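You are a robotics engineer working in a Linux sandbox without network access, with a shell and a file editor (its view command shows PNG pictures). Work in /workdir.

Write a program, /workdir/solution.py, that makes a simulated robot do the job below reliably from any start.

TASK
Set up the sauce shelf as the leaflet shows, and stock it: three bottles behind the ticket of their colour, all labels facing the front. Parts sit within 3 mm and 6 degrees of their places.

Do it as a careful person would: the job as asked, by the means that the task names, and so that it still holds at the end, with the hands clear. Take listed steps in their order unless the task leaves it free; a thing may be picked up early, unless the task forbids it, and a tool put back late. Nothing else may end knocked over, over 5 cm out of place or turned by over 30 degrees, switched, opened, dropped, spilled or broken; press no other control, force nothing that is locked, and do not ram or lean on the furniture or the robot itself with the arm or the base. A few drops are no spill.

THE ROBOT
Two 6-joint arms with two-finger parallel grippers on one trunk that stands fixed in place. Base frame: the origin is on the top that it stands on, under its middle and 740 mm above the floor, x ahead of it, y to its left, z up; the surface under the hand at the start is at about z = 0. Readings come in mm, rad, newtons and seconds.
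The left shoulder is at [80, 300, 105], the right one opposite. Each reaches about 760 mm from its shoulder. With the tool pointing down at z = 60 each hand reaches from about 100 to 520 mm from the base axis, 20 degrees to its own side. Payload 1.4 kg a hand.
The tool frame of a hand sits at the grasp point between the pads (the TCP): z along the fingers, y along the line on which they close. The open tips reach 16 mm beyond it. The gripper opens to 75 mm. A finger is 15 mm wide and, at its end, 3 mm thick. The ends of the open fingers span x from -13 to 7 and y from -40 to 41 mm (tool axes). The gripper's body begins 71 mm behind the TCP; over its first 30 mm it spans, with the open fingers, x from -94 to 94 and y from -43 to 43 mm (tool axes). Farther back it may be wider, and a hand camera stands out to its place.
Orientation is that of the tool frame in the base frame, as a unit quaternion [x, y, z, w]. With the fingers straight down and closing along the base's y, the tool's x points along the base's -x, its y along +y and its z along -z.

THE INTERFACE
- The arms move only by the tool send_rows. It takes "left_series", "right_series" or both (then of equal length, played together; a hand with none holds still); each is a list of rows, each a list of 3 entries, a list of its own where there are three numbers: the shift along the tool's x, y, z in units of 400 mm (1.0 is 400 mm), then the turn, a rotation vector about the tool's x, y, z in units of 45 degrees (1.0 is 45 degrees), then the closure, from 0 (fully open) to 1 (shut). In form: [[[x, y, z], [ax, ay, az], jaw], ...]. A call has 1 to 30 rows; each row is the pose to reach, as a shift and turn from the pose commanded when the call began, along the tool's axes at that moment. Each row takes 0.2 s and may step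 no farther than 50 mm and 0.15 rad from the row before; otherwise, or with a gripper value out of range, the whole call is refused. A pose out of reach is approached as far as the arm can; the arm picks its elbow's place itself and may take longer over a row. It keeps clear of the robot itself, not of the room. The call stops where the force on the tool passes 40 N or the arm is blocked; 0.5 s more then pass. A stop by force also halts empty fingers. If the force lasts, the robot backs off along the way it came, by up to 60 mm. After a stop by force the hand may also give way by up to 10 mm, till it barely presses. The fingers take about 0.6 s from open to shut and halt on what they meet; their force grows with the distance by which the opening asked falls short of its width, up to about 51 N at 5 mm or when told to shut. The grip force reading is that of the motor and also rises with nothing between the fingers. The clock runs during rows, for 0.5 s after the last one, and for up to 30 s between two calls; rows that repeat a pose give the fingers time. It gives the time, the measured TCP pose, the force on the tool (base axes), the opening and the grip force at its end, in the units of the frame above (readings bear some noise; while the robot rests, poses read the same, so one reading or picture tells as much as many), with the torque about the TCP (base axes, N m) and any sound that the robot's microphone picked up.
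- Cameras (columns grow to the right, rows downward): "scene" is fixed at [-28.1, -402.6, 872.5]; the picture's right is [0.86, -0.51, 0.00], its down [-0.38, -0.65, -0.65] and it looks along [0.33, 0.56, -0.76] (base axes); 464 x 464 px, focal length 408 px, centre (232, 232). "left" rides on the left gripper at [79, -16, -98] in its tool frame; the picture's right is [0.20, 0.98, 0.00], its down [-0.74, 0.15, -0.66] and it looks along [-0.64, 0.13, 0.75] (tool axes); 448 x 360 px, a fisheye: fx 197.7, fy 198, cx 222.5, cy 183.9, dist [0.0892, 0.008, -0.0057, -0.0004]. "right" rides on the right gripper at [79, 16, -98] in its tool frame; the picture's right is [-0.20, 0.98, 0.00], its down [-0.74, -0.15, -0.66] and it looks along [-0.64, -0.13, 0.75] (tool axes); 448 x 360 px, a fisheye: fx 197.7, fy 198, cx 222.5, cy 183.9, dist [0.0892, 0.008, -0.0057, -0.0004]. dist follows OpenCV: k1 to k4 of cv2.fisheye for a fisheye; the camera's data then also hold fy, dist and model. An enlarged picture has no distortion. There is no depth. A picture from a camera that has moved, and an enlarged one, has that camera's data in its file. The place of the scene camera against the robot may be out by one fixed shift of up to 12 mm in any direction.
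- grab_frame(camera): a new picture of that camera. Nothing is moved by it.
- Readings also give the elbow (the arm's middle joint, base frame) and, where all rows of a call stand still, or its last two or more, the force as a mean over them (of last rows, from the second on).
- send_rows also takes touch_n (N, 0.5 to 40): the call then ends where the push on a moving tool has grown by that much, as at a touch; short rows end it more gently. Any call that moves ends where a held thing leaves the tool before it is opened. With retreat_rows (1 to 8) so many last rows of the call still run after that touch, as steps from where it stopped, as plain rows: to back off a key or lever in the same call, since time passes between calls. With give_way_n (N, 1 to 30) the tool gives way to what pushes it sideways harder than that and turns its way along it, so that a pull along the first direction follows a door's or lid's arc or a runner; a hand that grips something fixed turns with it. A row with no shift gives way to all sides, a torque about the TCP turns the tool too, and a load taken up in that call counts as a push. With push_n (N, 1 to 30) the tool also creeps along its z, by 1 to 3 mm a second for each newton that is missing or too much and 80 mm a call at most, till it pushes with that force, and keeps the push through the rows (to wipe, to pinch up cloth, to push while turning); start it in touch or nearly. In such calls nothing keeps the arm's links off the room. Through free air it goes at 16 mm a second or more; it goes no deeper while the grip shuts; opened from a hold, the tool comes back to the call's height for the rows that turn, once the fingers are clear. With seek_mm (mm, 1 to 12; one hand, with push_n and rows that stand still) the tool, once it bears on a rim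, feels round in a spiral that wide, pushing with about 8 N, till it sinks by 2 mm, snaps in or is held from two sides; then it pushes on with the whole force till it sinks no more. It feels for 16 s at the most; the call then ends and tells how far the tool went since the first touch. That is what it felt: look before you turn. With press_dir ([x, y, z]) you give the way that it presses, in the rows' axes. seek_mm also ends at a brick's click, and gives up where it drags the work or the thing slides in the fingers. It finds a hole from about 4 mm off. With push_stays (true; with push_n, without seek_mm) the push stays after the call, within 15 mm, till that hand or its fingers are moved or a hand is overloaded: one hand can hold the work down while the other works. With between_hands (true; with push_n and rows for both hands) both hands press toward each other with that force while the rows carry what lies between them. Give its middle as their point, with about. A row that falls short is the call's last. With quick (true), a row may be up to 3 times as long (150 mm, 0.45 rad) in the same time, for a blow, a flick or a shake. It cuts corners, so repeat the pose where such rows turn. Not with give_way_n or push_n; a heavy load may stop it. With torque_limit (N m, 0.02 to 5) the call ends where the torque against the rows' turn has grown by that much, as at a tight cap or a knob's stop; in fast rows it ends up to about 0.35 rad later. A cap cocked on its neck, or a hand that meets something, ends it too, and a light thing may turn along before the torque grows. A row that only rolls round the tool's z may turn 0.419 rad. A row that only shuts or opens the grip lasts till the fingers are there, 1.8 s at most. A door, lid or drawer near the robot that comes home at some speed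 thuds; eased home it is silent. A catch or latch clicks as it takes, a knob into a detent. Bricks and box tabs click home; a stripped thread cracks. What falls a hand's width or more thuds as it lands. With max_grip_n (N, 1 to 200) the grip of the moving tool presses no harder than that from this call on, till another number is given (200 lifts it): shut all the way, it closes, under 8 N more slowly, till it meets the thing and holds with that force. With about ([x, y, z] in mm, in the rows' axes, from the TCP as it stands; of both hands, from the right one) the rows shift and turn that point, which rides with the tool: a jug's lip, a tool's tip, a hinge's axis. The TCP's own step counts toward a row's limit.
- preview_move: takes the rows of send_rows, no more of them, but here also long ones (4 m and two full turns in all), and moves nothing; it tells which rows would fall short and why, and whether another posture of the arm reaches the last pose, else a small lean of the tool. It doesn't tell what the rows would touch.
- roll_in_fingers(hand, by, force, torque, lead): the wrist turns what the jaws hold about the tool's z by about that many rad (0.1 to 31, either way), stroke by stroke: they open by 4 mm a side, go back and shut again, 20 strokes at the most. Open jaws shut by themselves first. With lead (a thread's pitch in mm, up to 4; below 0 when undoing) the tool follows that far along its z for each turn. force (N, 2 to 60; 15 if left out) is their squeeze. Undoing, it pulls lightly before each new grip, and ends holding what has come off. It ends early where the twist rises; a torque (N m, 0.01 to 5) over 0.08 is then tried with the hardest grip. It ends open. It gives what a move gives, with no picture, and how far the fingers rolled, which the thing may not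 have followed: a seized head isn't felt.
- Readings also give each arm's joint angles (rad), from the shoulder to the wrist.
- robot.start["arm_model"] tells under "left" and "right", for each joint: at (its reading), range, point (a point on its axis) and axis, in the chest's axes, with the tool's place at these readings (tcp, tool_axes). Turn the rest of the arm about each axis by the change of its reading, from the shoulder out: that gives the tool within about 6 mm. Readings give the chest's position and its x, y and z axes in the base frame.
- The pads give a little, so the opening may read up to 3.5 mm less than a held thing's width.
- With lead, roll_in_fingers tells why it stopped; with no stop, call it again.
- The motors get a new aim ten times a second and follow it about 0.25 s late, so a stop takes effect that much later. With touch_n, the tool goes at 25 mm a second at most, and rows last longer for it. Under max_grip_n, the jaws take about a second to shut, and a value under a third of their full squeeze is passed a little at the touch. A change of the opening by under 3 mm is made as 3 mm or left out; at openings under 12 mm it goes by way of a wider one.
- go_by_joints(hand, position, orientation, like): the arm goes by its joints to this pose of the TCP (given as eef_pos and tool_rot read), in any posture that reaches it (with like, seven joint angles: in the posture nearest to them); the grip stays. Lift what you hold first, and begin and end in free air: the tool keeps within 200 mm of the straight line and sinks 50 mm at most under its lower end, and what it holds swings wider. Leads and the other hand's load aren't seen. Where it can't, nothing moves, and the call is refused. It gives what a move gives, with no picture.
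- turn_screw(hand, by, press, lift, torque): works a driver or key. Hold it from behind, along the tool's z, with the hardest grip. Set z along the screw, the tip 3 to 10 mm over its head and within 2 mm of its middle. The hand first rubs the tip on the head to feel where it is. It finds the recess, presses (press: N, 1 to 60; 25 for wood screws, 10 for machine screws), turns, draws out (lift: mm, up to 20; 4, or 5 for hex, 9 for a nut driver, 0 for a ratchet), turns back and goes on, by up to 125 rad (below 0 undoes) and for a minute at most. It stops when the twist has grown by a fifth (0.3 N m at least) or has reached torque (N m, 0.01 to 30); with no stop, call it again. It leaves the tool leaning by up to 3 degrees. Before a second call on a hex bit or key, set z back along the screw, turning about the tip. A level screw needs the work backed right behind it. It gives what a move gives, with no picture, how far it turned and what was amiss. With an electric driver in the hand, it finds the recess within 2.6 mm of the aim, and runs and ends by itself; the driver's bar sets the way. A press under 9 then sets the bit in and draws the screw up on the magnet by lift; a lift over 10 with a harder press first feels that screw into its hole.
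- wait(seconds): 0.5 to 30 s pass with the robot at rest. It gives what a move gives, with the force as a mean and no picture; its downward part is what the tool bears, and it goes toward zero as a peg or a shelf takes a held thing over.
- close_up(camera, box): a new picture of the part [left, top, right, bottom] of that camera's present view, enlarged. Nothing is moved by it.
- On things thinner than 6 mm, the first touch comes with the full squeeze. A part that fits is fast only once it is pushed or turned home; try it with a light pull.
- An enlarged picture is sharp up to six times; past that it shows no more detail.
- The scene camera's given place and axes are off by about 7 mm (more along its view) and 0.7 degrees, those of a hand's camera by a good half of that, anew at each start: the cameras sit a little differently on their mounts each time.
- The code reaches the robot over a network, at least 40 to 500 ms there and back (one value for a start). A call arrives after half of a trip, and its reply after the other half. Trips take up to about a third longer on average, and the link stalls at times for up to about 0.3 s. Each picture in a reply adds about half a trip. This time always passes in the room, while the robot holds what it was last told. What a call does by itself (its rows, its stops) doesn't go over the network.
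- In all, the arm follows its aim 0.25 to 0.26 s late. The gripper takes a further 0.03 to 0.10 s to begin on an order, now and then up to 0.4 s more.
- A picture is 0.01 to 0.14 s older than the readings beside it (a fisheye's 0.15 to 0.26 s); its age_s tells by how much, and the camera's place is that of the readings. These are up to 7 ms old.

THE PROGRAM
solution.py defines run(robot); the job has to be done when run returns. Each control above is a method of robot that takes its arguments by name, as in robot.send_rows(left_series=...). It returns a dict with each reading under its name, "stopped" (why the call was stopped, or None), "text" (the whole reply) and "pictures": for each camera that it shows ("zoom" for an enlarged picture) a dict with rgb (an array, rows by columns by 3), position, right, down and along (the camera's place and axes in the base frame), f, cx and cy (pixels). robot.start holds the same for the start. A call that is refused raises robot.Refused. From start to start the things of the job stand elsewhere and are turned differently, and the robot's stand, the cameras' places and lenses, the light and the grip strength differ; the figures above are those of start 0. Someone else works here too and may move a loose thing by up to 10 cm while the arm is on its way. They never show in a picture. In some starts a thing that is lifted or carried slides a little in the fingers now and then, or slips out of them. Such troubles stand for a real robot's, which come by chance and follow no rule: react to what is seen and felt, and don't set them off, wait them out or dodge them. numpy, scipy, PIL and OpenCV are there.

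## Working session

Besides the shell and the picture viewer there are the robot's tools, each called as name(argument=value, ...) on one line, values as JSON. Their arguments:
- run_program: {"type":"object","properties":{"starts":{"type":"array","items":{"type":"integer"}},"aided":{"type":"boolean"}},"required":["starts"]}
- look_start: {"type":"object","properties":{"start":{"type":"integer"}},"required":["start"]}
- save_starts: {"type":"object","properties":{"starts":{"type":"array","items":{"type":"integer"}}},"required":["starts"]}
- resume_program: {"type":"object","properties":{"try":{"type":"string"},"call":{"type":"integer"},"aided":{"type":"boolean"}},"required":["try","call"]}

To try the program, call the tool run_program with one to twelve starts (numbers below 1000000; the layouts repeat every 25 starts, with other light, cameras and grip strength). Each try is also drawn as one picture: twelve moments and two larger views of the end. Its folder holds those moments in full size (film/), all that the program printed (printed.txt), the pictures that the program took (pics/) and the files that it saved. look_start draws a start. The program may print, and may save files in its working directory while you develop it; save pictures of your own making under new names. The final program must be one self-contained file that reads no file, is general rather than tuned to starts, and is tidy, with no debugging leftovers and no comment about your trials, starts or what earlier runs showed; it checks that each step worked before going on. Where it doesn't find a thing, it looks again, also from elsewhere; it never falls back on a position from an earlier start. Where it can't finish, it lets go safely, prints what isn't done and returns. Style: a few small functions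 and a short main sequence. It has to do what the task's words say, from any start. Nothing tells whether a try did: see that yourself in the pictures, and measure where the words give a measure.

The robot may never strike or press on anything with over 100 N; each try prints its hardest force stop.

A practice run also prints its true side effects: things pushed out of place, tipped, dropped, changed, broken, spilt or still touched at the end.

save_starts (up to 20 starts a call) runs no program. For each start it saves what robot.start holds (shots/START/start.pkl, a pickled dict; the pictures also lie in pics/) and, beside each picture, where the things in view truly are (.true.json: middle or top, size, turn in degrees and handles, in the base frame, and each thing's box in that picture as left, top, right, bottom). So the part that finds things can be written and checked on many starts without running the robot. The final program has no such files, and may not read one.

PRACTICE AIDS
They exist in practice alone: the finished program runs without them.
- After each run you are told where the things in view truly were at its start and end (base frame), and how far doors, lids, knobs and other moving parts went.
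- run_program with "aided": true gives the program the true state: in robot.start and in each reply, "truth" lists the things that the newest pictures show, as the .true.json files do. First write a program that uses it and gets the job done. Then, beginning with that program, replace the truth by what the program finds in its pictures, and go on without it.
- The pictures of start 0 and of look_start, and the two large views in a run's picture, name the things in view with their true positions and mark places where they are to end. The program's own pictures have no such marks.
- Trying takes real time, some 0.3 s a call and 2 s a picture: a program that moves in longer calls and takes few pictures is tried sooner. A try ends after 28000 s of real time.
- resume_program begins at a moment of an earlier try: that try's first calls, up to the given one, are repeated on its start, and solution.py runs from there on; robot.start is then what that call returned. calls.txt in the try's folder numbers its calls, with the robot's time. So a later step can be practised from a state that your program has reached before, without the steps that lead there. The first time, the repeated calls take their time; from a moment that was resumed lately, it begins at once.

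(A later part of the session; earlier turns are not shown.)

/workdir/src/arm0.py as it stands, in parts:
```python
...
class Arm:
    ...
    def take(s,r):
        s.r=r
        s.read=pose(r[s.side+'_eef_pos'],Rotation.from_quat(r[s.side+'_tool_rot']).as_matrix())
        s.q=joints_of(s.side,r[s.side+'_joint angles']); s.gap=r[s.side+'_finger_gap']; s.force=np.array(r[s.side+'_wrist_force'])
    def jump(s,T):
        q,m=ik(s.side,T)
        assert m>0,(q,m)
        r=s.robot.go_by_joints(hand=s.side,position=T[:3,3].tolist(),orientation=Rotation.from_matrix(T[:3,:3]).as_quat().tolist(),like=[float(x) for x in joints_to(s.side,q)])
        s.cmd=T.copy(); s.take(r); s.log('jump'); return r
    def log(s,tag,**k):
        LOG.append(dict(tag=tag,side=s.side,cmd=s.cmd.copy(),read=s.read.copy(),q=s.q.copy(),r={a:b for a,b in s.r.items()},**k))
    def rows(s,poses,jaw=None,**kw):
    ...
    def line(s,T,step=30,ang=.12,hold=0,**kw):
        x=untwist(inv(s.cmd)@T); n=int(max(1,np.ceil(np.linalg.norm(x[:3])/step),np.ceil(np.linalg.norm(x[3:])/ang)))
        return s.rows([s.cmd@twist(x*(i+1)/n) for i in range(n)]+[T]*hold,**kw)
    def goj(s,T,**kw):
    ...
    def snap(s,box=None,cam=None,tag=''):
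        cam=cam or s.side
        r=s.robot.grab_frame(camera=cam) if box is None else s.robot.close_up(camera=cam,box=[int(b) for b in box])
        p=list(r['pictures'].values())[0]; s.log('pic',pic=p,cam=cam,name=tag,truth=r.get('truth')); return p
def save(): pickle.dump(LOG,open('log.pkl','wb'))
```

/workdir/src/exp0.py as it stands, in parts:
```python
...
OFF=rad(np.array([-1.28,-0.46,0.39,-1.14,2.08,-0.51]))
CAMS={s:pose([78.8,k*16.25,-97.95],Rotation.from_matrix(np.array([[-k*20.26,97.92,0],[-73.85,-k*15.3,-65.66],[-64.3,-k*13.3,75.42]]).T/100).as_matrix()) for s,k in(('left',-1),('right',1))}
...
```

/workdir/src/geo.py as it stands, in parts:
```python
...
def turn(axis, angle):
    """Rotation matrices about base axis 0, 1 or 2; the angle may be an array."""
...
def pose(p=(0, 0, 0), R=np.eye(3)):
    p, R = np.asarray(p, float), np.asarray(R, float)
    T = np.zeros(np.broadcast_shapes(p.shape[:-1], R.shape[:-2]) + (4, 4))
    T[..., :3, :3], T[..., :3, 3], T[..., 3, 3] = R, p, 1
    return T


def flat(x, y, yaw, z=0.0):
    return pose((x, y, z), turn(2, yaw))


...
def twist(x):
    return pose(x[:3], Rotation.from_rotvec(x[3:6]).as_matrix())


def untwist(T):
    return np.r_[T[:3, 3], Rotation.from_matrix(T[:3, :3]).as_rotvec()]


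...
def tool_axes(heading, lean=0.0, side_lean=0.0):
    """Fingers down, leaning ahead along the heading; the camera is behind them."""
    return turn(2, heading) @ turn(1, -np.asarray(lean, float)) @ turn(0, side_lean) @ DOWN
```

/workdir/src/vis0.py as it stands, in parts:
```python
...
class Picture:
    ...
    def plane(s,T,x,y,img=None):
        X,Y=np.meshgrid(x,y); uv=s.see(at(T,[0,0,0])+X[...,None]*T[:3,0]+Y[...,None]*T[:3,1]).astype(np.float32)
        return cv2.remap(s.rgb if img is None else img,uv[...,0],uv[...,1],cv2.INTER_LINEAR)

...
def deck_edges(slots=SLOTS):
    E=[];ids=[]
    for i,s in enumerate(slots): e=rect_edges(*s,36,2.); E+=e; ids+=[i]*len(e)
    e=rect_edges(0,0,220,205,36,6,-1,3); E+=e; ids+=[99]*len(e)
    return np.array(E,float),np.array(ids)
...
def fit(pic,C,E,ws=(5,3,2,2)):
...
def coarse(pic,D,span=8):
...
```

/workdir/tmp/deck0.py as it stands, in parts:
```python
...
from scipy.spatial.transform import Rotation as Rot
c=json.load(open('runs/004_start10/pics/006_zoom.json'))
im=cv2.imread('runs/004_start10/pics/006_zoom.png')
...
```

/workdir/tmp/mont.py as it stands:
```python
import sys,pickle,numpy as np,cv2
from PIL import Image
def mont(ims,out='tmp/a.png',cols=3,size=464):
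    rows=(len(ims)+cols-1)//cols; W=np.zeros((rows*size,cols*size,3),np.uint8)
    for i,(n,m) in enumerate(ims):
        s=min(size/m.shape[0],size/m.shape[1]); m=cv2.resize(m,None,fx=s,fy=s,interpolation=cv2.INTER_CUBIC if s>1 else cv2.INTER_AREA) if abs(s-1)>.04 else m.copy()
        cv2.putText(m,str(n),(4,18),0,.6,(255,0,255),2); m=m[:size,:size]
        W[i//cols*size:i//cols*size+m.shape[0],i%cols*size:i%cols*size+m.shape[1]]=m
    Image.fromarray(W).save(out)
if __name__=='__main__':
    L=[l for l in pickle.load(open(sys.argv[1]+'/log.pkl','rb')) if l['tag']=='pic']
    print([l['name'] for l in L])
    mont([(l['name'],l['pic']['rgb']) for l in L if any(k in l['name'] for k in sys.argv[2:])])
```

View /workdir/tmp/a.png

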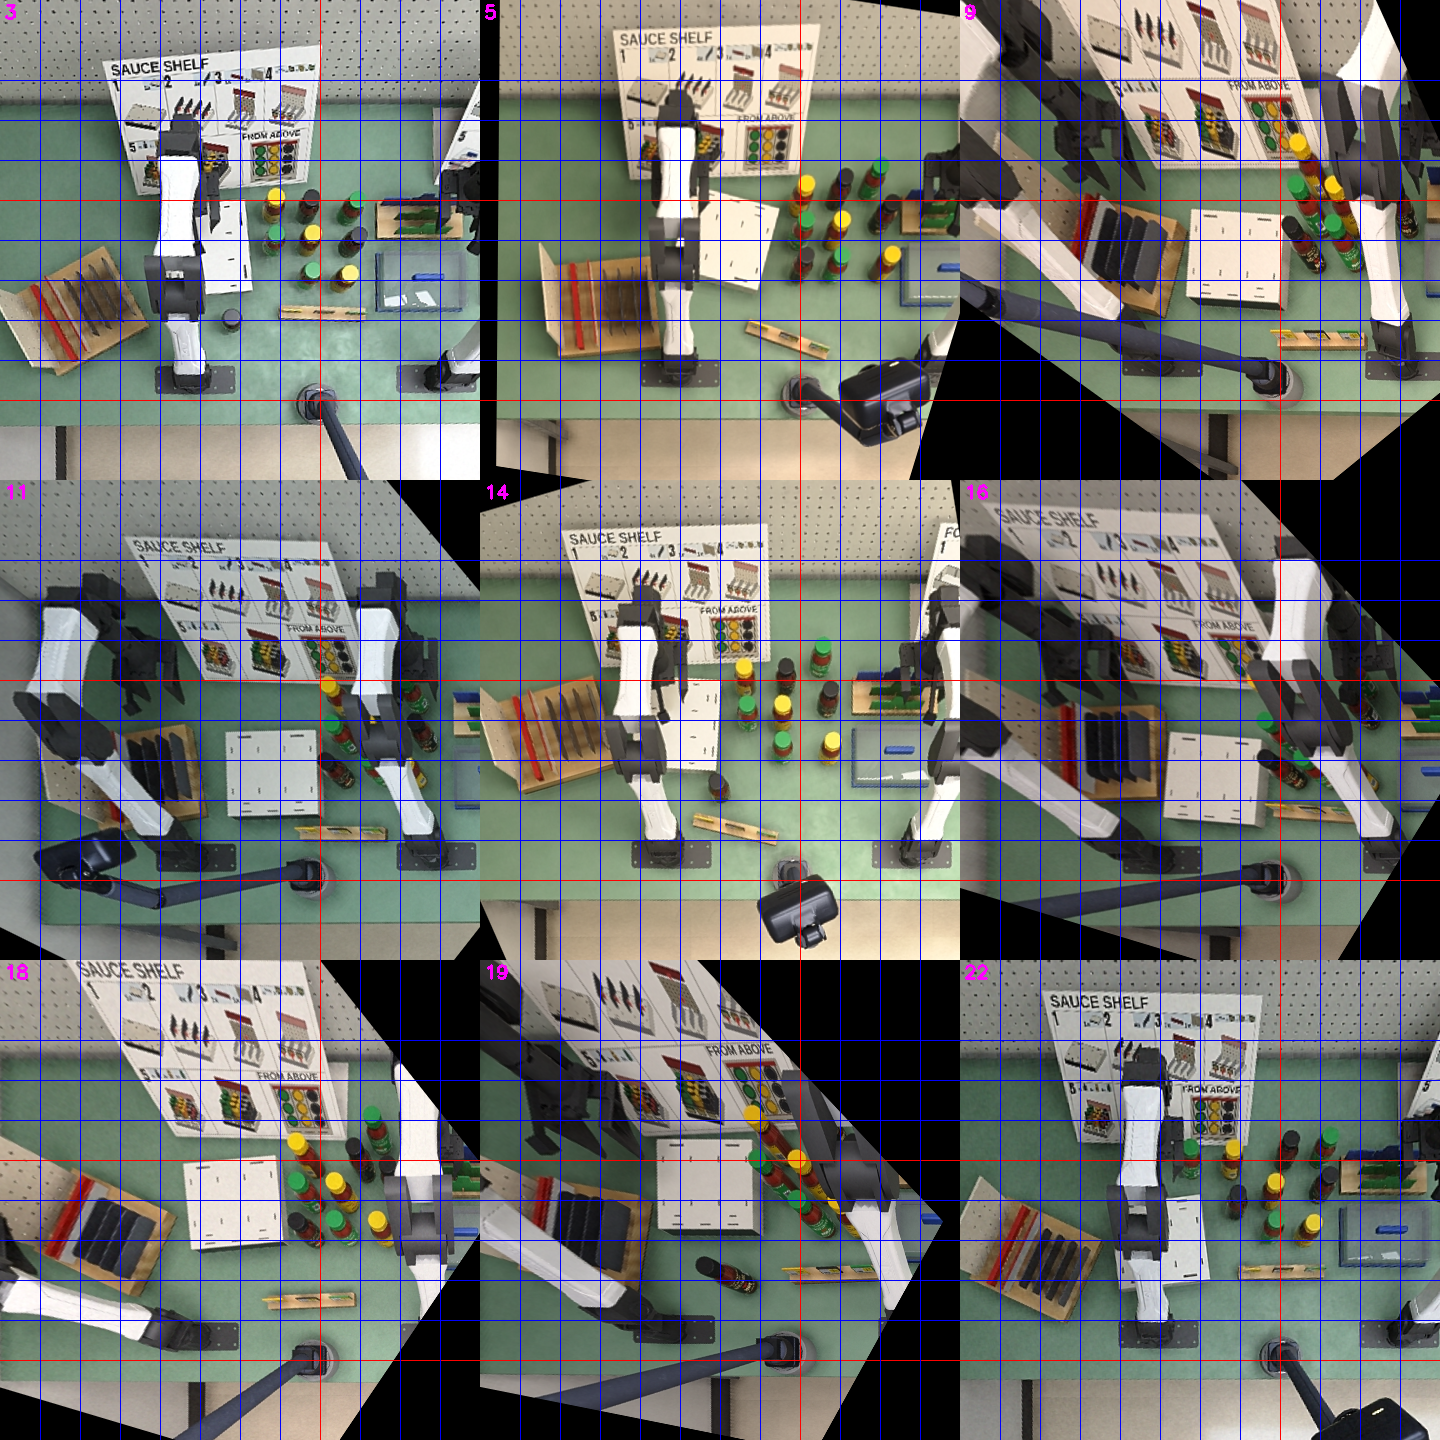

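```bash
cd /workdir; cat > tmp/dim0.py <<'E'
import sys; sys.path.insert(0,'src'); sys.path.insert(0,'tmp')
from exp0 import *
import pickle,json
from mont import mont
from PIL import Image
def load(run,n):
    c=json.load(open(f'runs/{run}/pics/{n}.json')); c['rgb']=np.array(Image.open(f'runs/{run}/pics/{n}.png').convert('RGB')); return Picture(c)
def grid(p,T,x0,x1,y0,y1,res,step=20):
    im=p.plane(T,np.arange(x0,x1,res),np.arange(y1,y0,-res)).copy(); o=im.copy()
    for x in range(int(np.ceil(x0/step))*step,x1,step):
        u=int((x-x0)/res); cv2.line(o,(u,0),(u,9999),(0,255,255),1)
    for y in range(int(np.ceil(y0/step))*step,y1,step):
        v=int((y1-y)/res); cv2.line(o,(0,v),(9999,v),(0,255,255),1)
    im=cv2.addWeighted(im,.7,o,.3,0)
    for x in range(int(np.ceil(x0/step/2))*step*2,x1,step*2): cv2.putText(im,str(x),(int((x-x0)/res)+1,im.shape[0]-3),0,.4,(0,255,255),1)
    for y in range(int(np.ceil(y0/step/2))*step*2,y1,step*2): cv2.putText(im,str(y),(1,int((y1-y)/res)-1),0,.4,(0,255,255),1)
    return im
if __name__=='__main__':
    E,_=deck_edges(); D=flat(332,192,rad(-102)); p=load('004_start10','006_zoom'); C,i=fit(p,inv(p.T)@coarse(p,D),E,(7,5,3,2)); Tc=D@inv(C); print(untwist(inv(p.T)@Tc))
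    ims=[]
    p=load('004_start10','007_zoom'); p.T=Tc; ims.append(('rack z33',grid(p,flat(256,388,rad(-16),33),-150,150,-50,250,.5)))
    p=load('004_start10','008_zoom'); p.T=Tc; ims.append(('holder z21',grid(p,flat(224.5,-93,rad(-87),21),-130,130,-130,130,.5)))
    L={l['name']:l for l in pickle.load(open('runs/007_start0/log.pkl','rb')) if l['tag']=='pic'}
    for n,R in[('grip1_75',turn(0,-np.pi/2)),('grip0_20',turn(2,np.pi/2)@turn(0,-np.pi/2))]:
        l=L[n]; p=Picture(l['pic']); T=fk('left',l['q']+OFF); print(np.round(l['q'],2))
        ims.append((n,np.uint8(np.clip(grid(p,T@pose((-44 if '0_' in n else 0,0,0),R),-150,150,-40,260,.5)*1.3,0,255))))
    mont(ims,cols=2,size=600)
E
python3 tmp/dim0.py
```

```text
[ 7.65483988e+00  2.98993854e+00 -5.73553313e+00  3.48657206e-03
 -3.68025349e-03  3.42680114e-04]
[-0.02  0.04  1.28  1.27 -0.73  0.  ]
[-0.4  -0.57  2.11  0.34 -0.1  -0.79]
```

View /workdir/tmp/a.png

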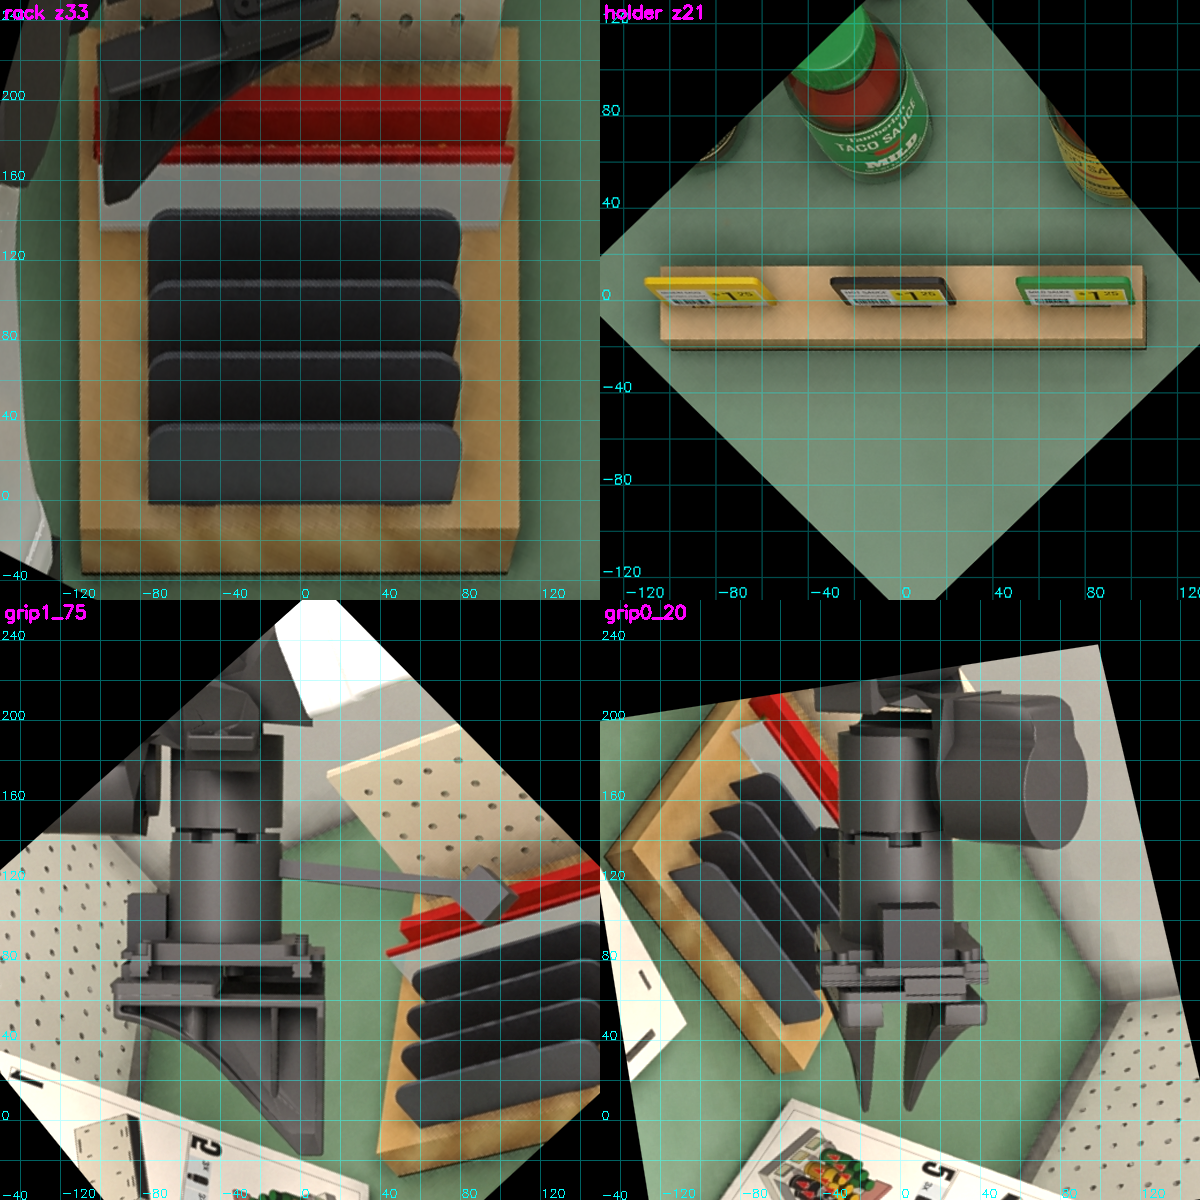

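```bash
cd /workdir
cat > solution.py <<'E'
import sys; sys.path.insert(0,'/workdir/src')
from exp0 import *
def run(robot):
  try:
    L=Arm(robot,'left'); d=[t for t in robot.start['truth'] if t['name']=='shelf deck'][0]; c=np.array(d['centre']); L.log('truth',deck=d)
    pan=np.arctan2(c[1]-300,c[0]-60)
    L.jump(pose((0,0,40))@L.read@pose((0,0,0),turn(1,-.15)))
    L.goj(pose(L.cmd[:3,3]+[0,0,80],tool_axes(L.q[0],rad(40))))
    L.goj(pose((c[0],c[1],230),tool_axes(pan,rad(40))))
    for h,le in[(0,15),(-1.3,15),(1.3,15),(-.7,35),(.7,35),(1.3,-10),(0,15)]:
        R=tool_axes(pan+h,rad(le)); T=pose((c[0],c[1],140),R)
        if ik('left',T)[1]>.03: L.goj(T); L.snap(tag='cal')
    q0=ik('left',L.cmd)[0]
    for k in list(range(1,13))+list(range(11,-7,-1))+[-2,2,3,4,5]:
        L.rows([fk('left',q0+k*.003)]); L.snap(tag='loop')
    for k in range(2):
        L.take(robot.wait(seconds=4)); L.snap(tag='loop')
  finally: save()
E
cat > tmp/fric.py <<'E'
import sys,glob; sys.path.insert(0,'src')
from exp0 import *
import pickle
from scipy.optimize import least_squares
np.set_printoptions(precision=1,suppress=True,linewidth=200)
E,ids=deck_edges(); CAM=CAMS['left']
W=np.full((4*300,6*230,3),255,np.uint8)
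for ri,run in enumerate(sorted(glob.glob('runs/010_start*'))):
    A=pickle.load(open(run+'/log.pkl','rb')); d=A[0]['deck']; D=flat(*d['centre'][:2],rad(d['yaw'])); L=[]
    for l in A:
        if l['tag']!='pic': continue
        pic=Picture(l['pic']); f=fit(pic,inv(pic.T)@coarse(pic,D),E,(7,5,3,2,2))
        if f and f[1]['inl']>.6*f[1]['n']: l['C']=f[0]; l['qg']=ik('left',pic.given@inv(CAM))[0]; L.append(l)
    K=[l for l in L if l['name']=='cal']; Q=np.array([l['qg'] for l in K])
    def res(x):
        D2=flat(x[0],x[1],0)@D@flat(0,0,rad(x[2])); C=CAM@twist(np.r_[x[3:6],rad(x[6:9])]); r=[]
        for l,t in zip(K,fk('left',Q+rad(x[9:15]))@C):
            e=untwist(inv(l['C'])@inv(t)@D2); r.append(np.r_[e[:3],np.degrees(e[3:])*3])
        return np.r_[np.ravel(r),x[:3]/.5*.3,x[3:6]/4*.3,x[6:9]/.4*.3,x[9:]/3*.3]
    s=least_squares(res,np.zeros(15)); x=s.x; print(run,len(K),'cam',x[3:9],'off',x[9:],'rms',s.fun[:-15].std().round(2))
    D2=flat(x[0],x[1],0)@D@flat(0,0,rad(x[2])); C=CAM@twist(np.r_[x[3:6],rad(x[6:9])])
    K=[l for l in L if l['name']=='loop']
    qv=np.array([ik('left',D2@inv(l['C'])@inv(C))[0]-rad(x[9:]) for l in K]); qc=np.array([ik('left',l['cmd'])[0] for l in K]); qr=np.array([l['q'] for l in K]); qg=np.array([l['qg'] for l in K]); qe=np.array([ik('left',l['read'])[0] for l in K])
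    print('   std vs visual: joints',(qr-qv).std(0)*1e3,'given cam',(qg-qv).std(0)*1e3,'eef',(qe-qv).std(0)*1e3)
    for j in range(6):
        for q,col in((qc,(200,200,200)),(qr,(255,0,0)),(qg,(0,160,0)),(qv,(0,0,255))):
            pts=np.c_[j*230+80+(qc[:,j]-qc[0,j])*3600,ri*300+200-(q[:,j]-qc[0,j])*4500]
            cv2.polylines(W,[np.int32(pts*8)],False,col,1,cv2.LINE_AA,3)
cv2.imwrite('tmp/a.png',W[...,::-1])
E
```

```text
(no output)
```

run_program(starts=[50,1,9,13], aided=true)

```text
start 50: the program ran to its end; ended at 72 s after 92 calls; force stops 0; side effects: none; picture: runs/010_start50/film.png
truly, at the start (base frame, mm): shelf deck middle [288.0, 204.0, 18.0], turned -94.0 degrees; lane divider middle [387.0, 381.0, 48.0], turned 7.0 degrees; lane divider middle [382.0, 414.0, 48.0], turned 7.0 degrees; lane divider middle [378.0, 448.0, 48.0], turned 7.0 degrees; lane divider middle [373.0, 482.0, 48.0], turned 7.0 degrees; front fence middle [369.0, 516.0, 45.0], turned 7.0 degrees; back board middle [358.0, 601.0, 94.0], turned 7.0 degrees; header sign middle [364.0, 557.0, 30.0], turned 7.0 degrees; price ticket middle [186.0, -116.0, 30.0], turned -60.0 degrees; mild sauce bottle middle [305.0, -75.0, 59.0], turned -55.0 degrees; mild sauce bottle middle [452.0, 94.0, 59.0], turned -144.0 degrees; mild sauce bottle middle [607.0, -103.0, 59.0], turned -105.0 degrees; price ticket middle [108.0, 19.0, 30.0], turned -60.0 degrees; medium sauce bottle middle [305.0, -174.0, 59.0], turned -146.0 degrees; medium sauce bottle middle [392.0, -12.0, 59.0], turned -13.0 degrees; medium sauce bottle middle [469.0, 7.0, 59.0], turned -160.0 degrees
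truly, at the end (base frame, mm): shelf deck middle [288.0, 204.0, 18.0], turned -94.0 degrees; lane divider middle [387.0, 381.0, 48.0], turned 7.0 degrees; lane divider middle [382.0, 414.0, 48.0], turned 7.0 degrees; lane divider middle [378.0, 448.0, 48.0], turned 7.0 degrees; lane divider middle [373.0, 482.0, 48.0], turned 7.0 degrees; front fence middle [369.0, 516.0, 45.0], turned 7.0 degrees; back board middle [358.0, 601.0, 94.0], turned 7.0 degrees; header sign middle [364.0, 557.0, 30.0], turned 7.0 degrees; price ticket middle [186.0, -116.0, 30.0], turned -60.0 degrees; mild sauce bottle middle [305.0, -75.0, 59.0], turned -55.0 degrees; mild sauce bottle middle [452.0, 94.0, 59.0], turned -144.0 degrees; mild sauce bottle middle [607.0, -103.0, 59.0], turned -105.0 degrees; price ticket middle [108.0, 19.0, 30.0], turned -60.0 degrees; medium sauce bottle middle [305.0, -174.0, 59.0], turned -146.0 degrees; medium sauce bottle middle [392.0, -12.0, 59.0], turned -13.0 degrees; medium sauce bottle middle [469.0, 7.0, 59.0], turned -160.0 degrees

start 1: the program ran to its end; ended at 90 s after 92 calls; force stops 0; side effects: none; picture: runs/010_start1/film.png
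truly, at the start (base frame, mm): shelf deck middle [286.0, 188.0, 18.0], turned -80.0 degrees; lane divider middle [315.0, 391.0, 48.0], turned -7.0 degrees; lane divider middle [319.0, 424.0, 48.0], turned -7.0 degrees; lane divider middle [323.0, 458.0, 48.0], turned -7.0 degrees; lane divider middle [327.0, 492.0, 48.0], turned -7.0 degrees; front fence middle [331.0, 527.0, 45.0], turned -7.0 degrees; back board middle [342.0, 611.0, 94.0], turned -7.0 degrees; header sign middle [336.0, 567.0, 30.0], turned -7.0 degrees; price ticket middle [164.0, -159.0, 30.0], turned -111.0 degrees; mild sauce bottle middle [305.0, -75.0, 59.0], turned -55.0 degrees; mild sauce bottle middle [387.0, 7.0, 59.0], turned -140.0 degrees; mild sauce bottle middle [571.0, -140.0, 59.0], turned -47.0 degrees; price ticket middle [221.0, -13.0, 30.0], turned -111.0 degrees; medium sauce bottle middle [296.0, -164.0, 59.0], turned -116.0 degrees; medium sauce bottle middle [387.0, -75.0, 59.0], turned -30.0 degrees; medium sauce bottle middle [469.0, 7.0, 59.0], turned -160.0 degrees
truly, at the end (base frame, mm): shelf deck middle [286.0, 188.0, 18.0], turned -80.0 degrees; lane divider middle [315.0, 391.0, 48.0], turned -7.0 degrees; lane divider middle [319.0, 424.0, 48.0], turned -7.0 degrees; lane divider middle [323.0, 458.0, 48.0], turned -7.0 degrees; lane divider middle [327.0, 492.0, 48.0], turned -7.0 degrees; front fence middle [331.0, 527.0, 45.0], turned -7.0 degrees; back board middle [342.0, 611.0, 94.0], turned -7.0 degrees; header sign middle [336.0, 567.0, 30.0], turned -7.0 degrees; price ticket middle [164.0, -159.0, 30.0], turned -111.0 degrees; mild sauce bottle middle [305.0, -75.0, 59.0], turned -55.0 degrees; mild sauce bottle middle [387.0, 7.0, 59.0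], turned -140.0 degrees; mild sauce bottle middle [571.0, -140.0, 59.0], turned -47.0 degrees; price ticket middle [221.0, -13.0, 30.0], turned -111.0 degrees; medium sauce bottle middle [296.0, -164.0, 59.0], turned -116.0 degrees; medium sauce bottle middle [387.0, -75.0, 59.0], turned -30.0 degrees; medium sauce bottle middle [469.0, 7.0, 59.0], turned -160.0 degrees

start 9: the program ran to its end; ended at 95 s after 92 calls; force stops 0; side effects: none; picture: runs/010_start9/film.png
truly, at the start (base frame, mm): shelf deck middle [295.0, 98.0, 18.0], turned -93.0 degrees; lane divider middle [277.0, 280.0, 48.0], turned -14.0 degrees; lane divider middle [285.0, 313.0, 48.0], turned -14.0 degrees; lane divider middle [293.0, 346.0, 48.0], turned -14.0 degrees; lane divider middle [302.0, 379.0, 48.0], turned -14.0 degrees; front fence middle [310.0, 413.0, 45.0], turned -14.0 degrees; back board middle [331.0, 496.0, 94.0], turned -14.0 degrees; header sign middle [320.0, 453.0, 30.0], turned -14.0 degrees; price ticket middle [113.0, -177.0, 30.0], turned -89.0 degrees; mild sauce bottle middle [305.0, -175.0, 59.0], turned -55.0 degrees; mild sauce bottle middle [387.0, -93.0, 59.0], turned -140.0 degrees; mild sauce bottle middle [522.0, -257.0, 59.0], turned -84.0 degrees; price ticket middle [110.0, -22.0, 30.0], turned -89.0 degrees; medium sauce bottle middle [300.0, -260.0, 59.0], turned -112.0 degrees; medium sauce bottle middle [387.0, -175.0, 59.0], turned -30.0 degrees; medium sauce bottle middle [476.0, -96.0, 59.0], turned -162.0 degrees
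truly, at the end (base frame, mm): shelf deck middle [295.0, 98.0, 18.0], turned -93.0 degrees; lane divider middle [277.0, 280.0, 48.0], turned -14.0 degrees; lane divider middle [285.0, 313.0, 48.0], turned -14.0 degrees; lane divider middle [293.0, 346.0, 48.0], turned -14.0 degrees; lane divider middle [302.0, 379.0, 48.0], turned -14.0 degrees; front fence middle [310.0, 413.0, 45.0], turned -14.0 degrees; back board middle [331.0, 496.0, 94.0], turned -14.0 degrees; header sign middle [320.0, 453.0, 30.0], turned -14.0 degrees; price ticket middle [113.0, -177.0, 30.0], turned -89.0 degrees; mild sauce bottle middle [305.0, -175.0, 59.0], turned -55.0 degrees; mild sauce bottle middle [387.0, -93.0, 59.0], turned -140.0 degrees; mild sauce bottle middle [522.0, -257.0, 59.0], turned -84.0 degrees; price ticket middle [110.0, -22.0, 30.0], turned -89.0 degrees; medium sauce bottle middle [300.0, -260.0, 59.0], turned -112.0 degrees; medium sauce bottle middle [387.0, -175.0, 59.0], turned -30.0 degrees; medium sauce bottle middle [476.0, -96.0, 59.0], turned -162.0 degrees

start 13: the program ran to its end; ended at 91 s after 92 calls; force stops 0; side effects: none; picture: runs/010_start13/film.png
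truly, at the start (base frame, mm): shelf deck middle [343.0, 199.0, 18.0], turned -82.0 degrees; lane divider middle [320.0, 383.0, 48.0], turned 9.0 degrees; lane divider middle [315.0, 417.0, 48.0], turned 9.0 degrees; lane divider middle [310.0, 451.0, 48.0], turned 9.0 degrees; lane divider middle [304.0, 484.0, 48.0], turned 9.0 degrees; front fence middle [299.0, 519.0, 45.0], turned 9.0 degrees; back board middle [286.0, 603.0, 94.0], turned 9.0 degrees; header sign middle [293.0, 559.0, 30.0], turned 9.0 degrees; price ticket middle [168.0, -92.0, 30.0], turned -96.0 degrees; mild sauce bottle middle [296.0, -77.0, 59.0], turned -77.0 degrees; mild sauce bottle middle [387.0, 7.0, 59.0], turned -140.0 degrees; mild sauce bottle middle [471.0, -193.0, 59.0], turned -91.0 degrees; price ticket middle [184.0, 63.0, 30.0], turned -96.0 degrees; medium sauce bottle middle [307.0, -198.0, 59.0], turned -95.0 degrees; medium sauce bottle middle [387.0, -75.0, 59.0], turned -30.0 degrees; medium sauce bottle middle [485.0, 25.0, 59.0], turned -163.0 degrees
truly, at the end (base frame, mm): shelf deck middle [343.0, 199.0, 18.0], turned -82.0 degrees; lane divider middle [320.0, 383.0, 48.0], turned 9.0 degrees; lane divider middle [315.0, 417.0, 48.0], turned 9.0 degrees; lane divider middle [310.0, 451.0, 48.0], turned 9.0 degrees; lane divider middle [304.0, 484.0, 48.0], turned 9.0 degrees; front fence middle [299.0, 519.0, 45.0], turned 9.0 degrees; back board middle [286.0, 603.0, 94.0], turned 9.0 degrees; header sign middle [293.0, 559.0, 30.0], turned 9.0 degrees; price ticket middle [168.0, -92.0, 30.0], turned -96.0 degrees; mild sauce bottle middle [296.0, -77.0, 59.0], turned -77.0 degrees; mild sauce bottle middle [387.0, 7.0, 59.0], turned -140.0 degrees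; mild sauce bottle middle [471.0, -193.0, 59.0], turned -91.0 degrees; price ticket middle [184.0, 63.0, 30.0], turned -96.0 degrees; medium sauce bottle middle [307.0, -198.0, 59.0], turned -95.0 degrees; medium sauce bottle middle [387.0, -75.0, 59.0], turned -30.0 degrees; medium sauce bottle middle [485.0, 25.0, 59.0], turned -163.0 degrees
```

```bash
cd /workdir; python3 tmp/fric.py
```

```text
runs/010_start1 7 cam [-2.1  4.6 -9.4  0.3  0.3  0.2] off [ 0.1 -1.6  2.1 -2.  -0.4  4.2] rms 0.44
   std vs visual: joints [2.6 0.8 0.6 1.  1.6 0.9] given cam [2.4 0.9 0.6 0.7 1.8 1.1] eef [2.6 1.  1.  1.1 1.5 1.3]
runs/010_start13 7 cam [ -1.8   8.6 -12.9   0.3   0.2   0.2] off [-1.  -3.3  3.8 -5.1  0.7  1. ] rms 0.7
   std vs visual: joints [2.4 1.  0.9 1.  1.9 1.5] given cam [2.3 0.9 0.9 1.1 2.1 1.5] eef [2.4 1.1 1.3 1.4 1.9 1.5]
runs/010_start50 7 cam [ -2.1   5.8 -11.4   0.1  -0.    0. ] off [-1.4 -1.   1.6 -1.9  2.1  0.1] rms 0.67
   std vs visual: joints [2.8 0.8 0.6 0.7 2.3 1.7] given cam [2.6 0.9 0.7 1.2 2.2 1.6] eef [3.  0.9 1.  1.  2.4 2.2]
runs/010_start9 7 cam [ 2.9  4.2  6.9 -0.4  0.  -0.1] off [-2.4 -1.4  1.9 -3.4  2.6  1.9] rms 0.38
   std vs visual: joints [2.1 1.1 1.2 1.  2.3 1.1] given cam [2.1 1.3 1.  0.9 2.2 0.9] eef [2.3 1.4 1.5 1.5 2.4 1.3]
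```

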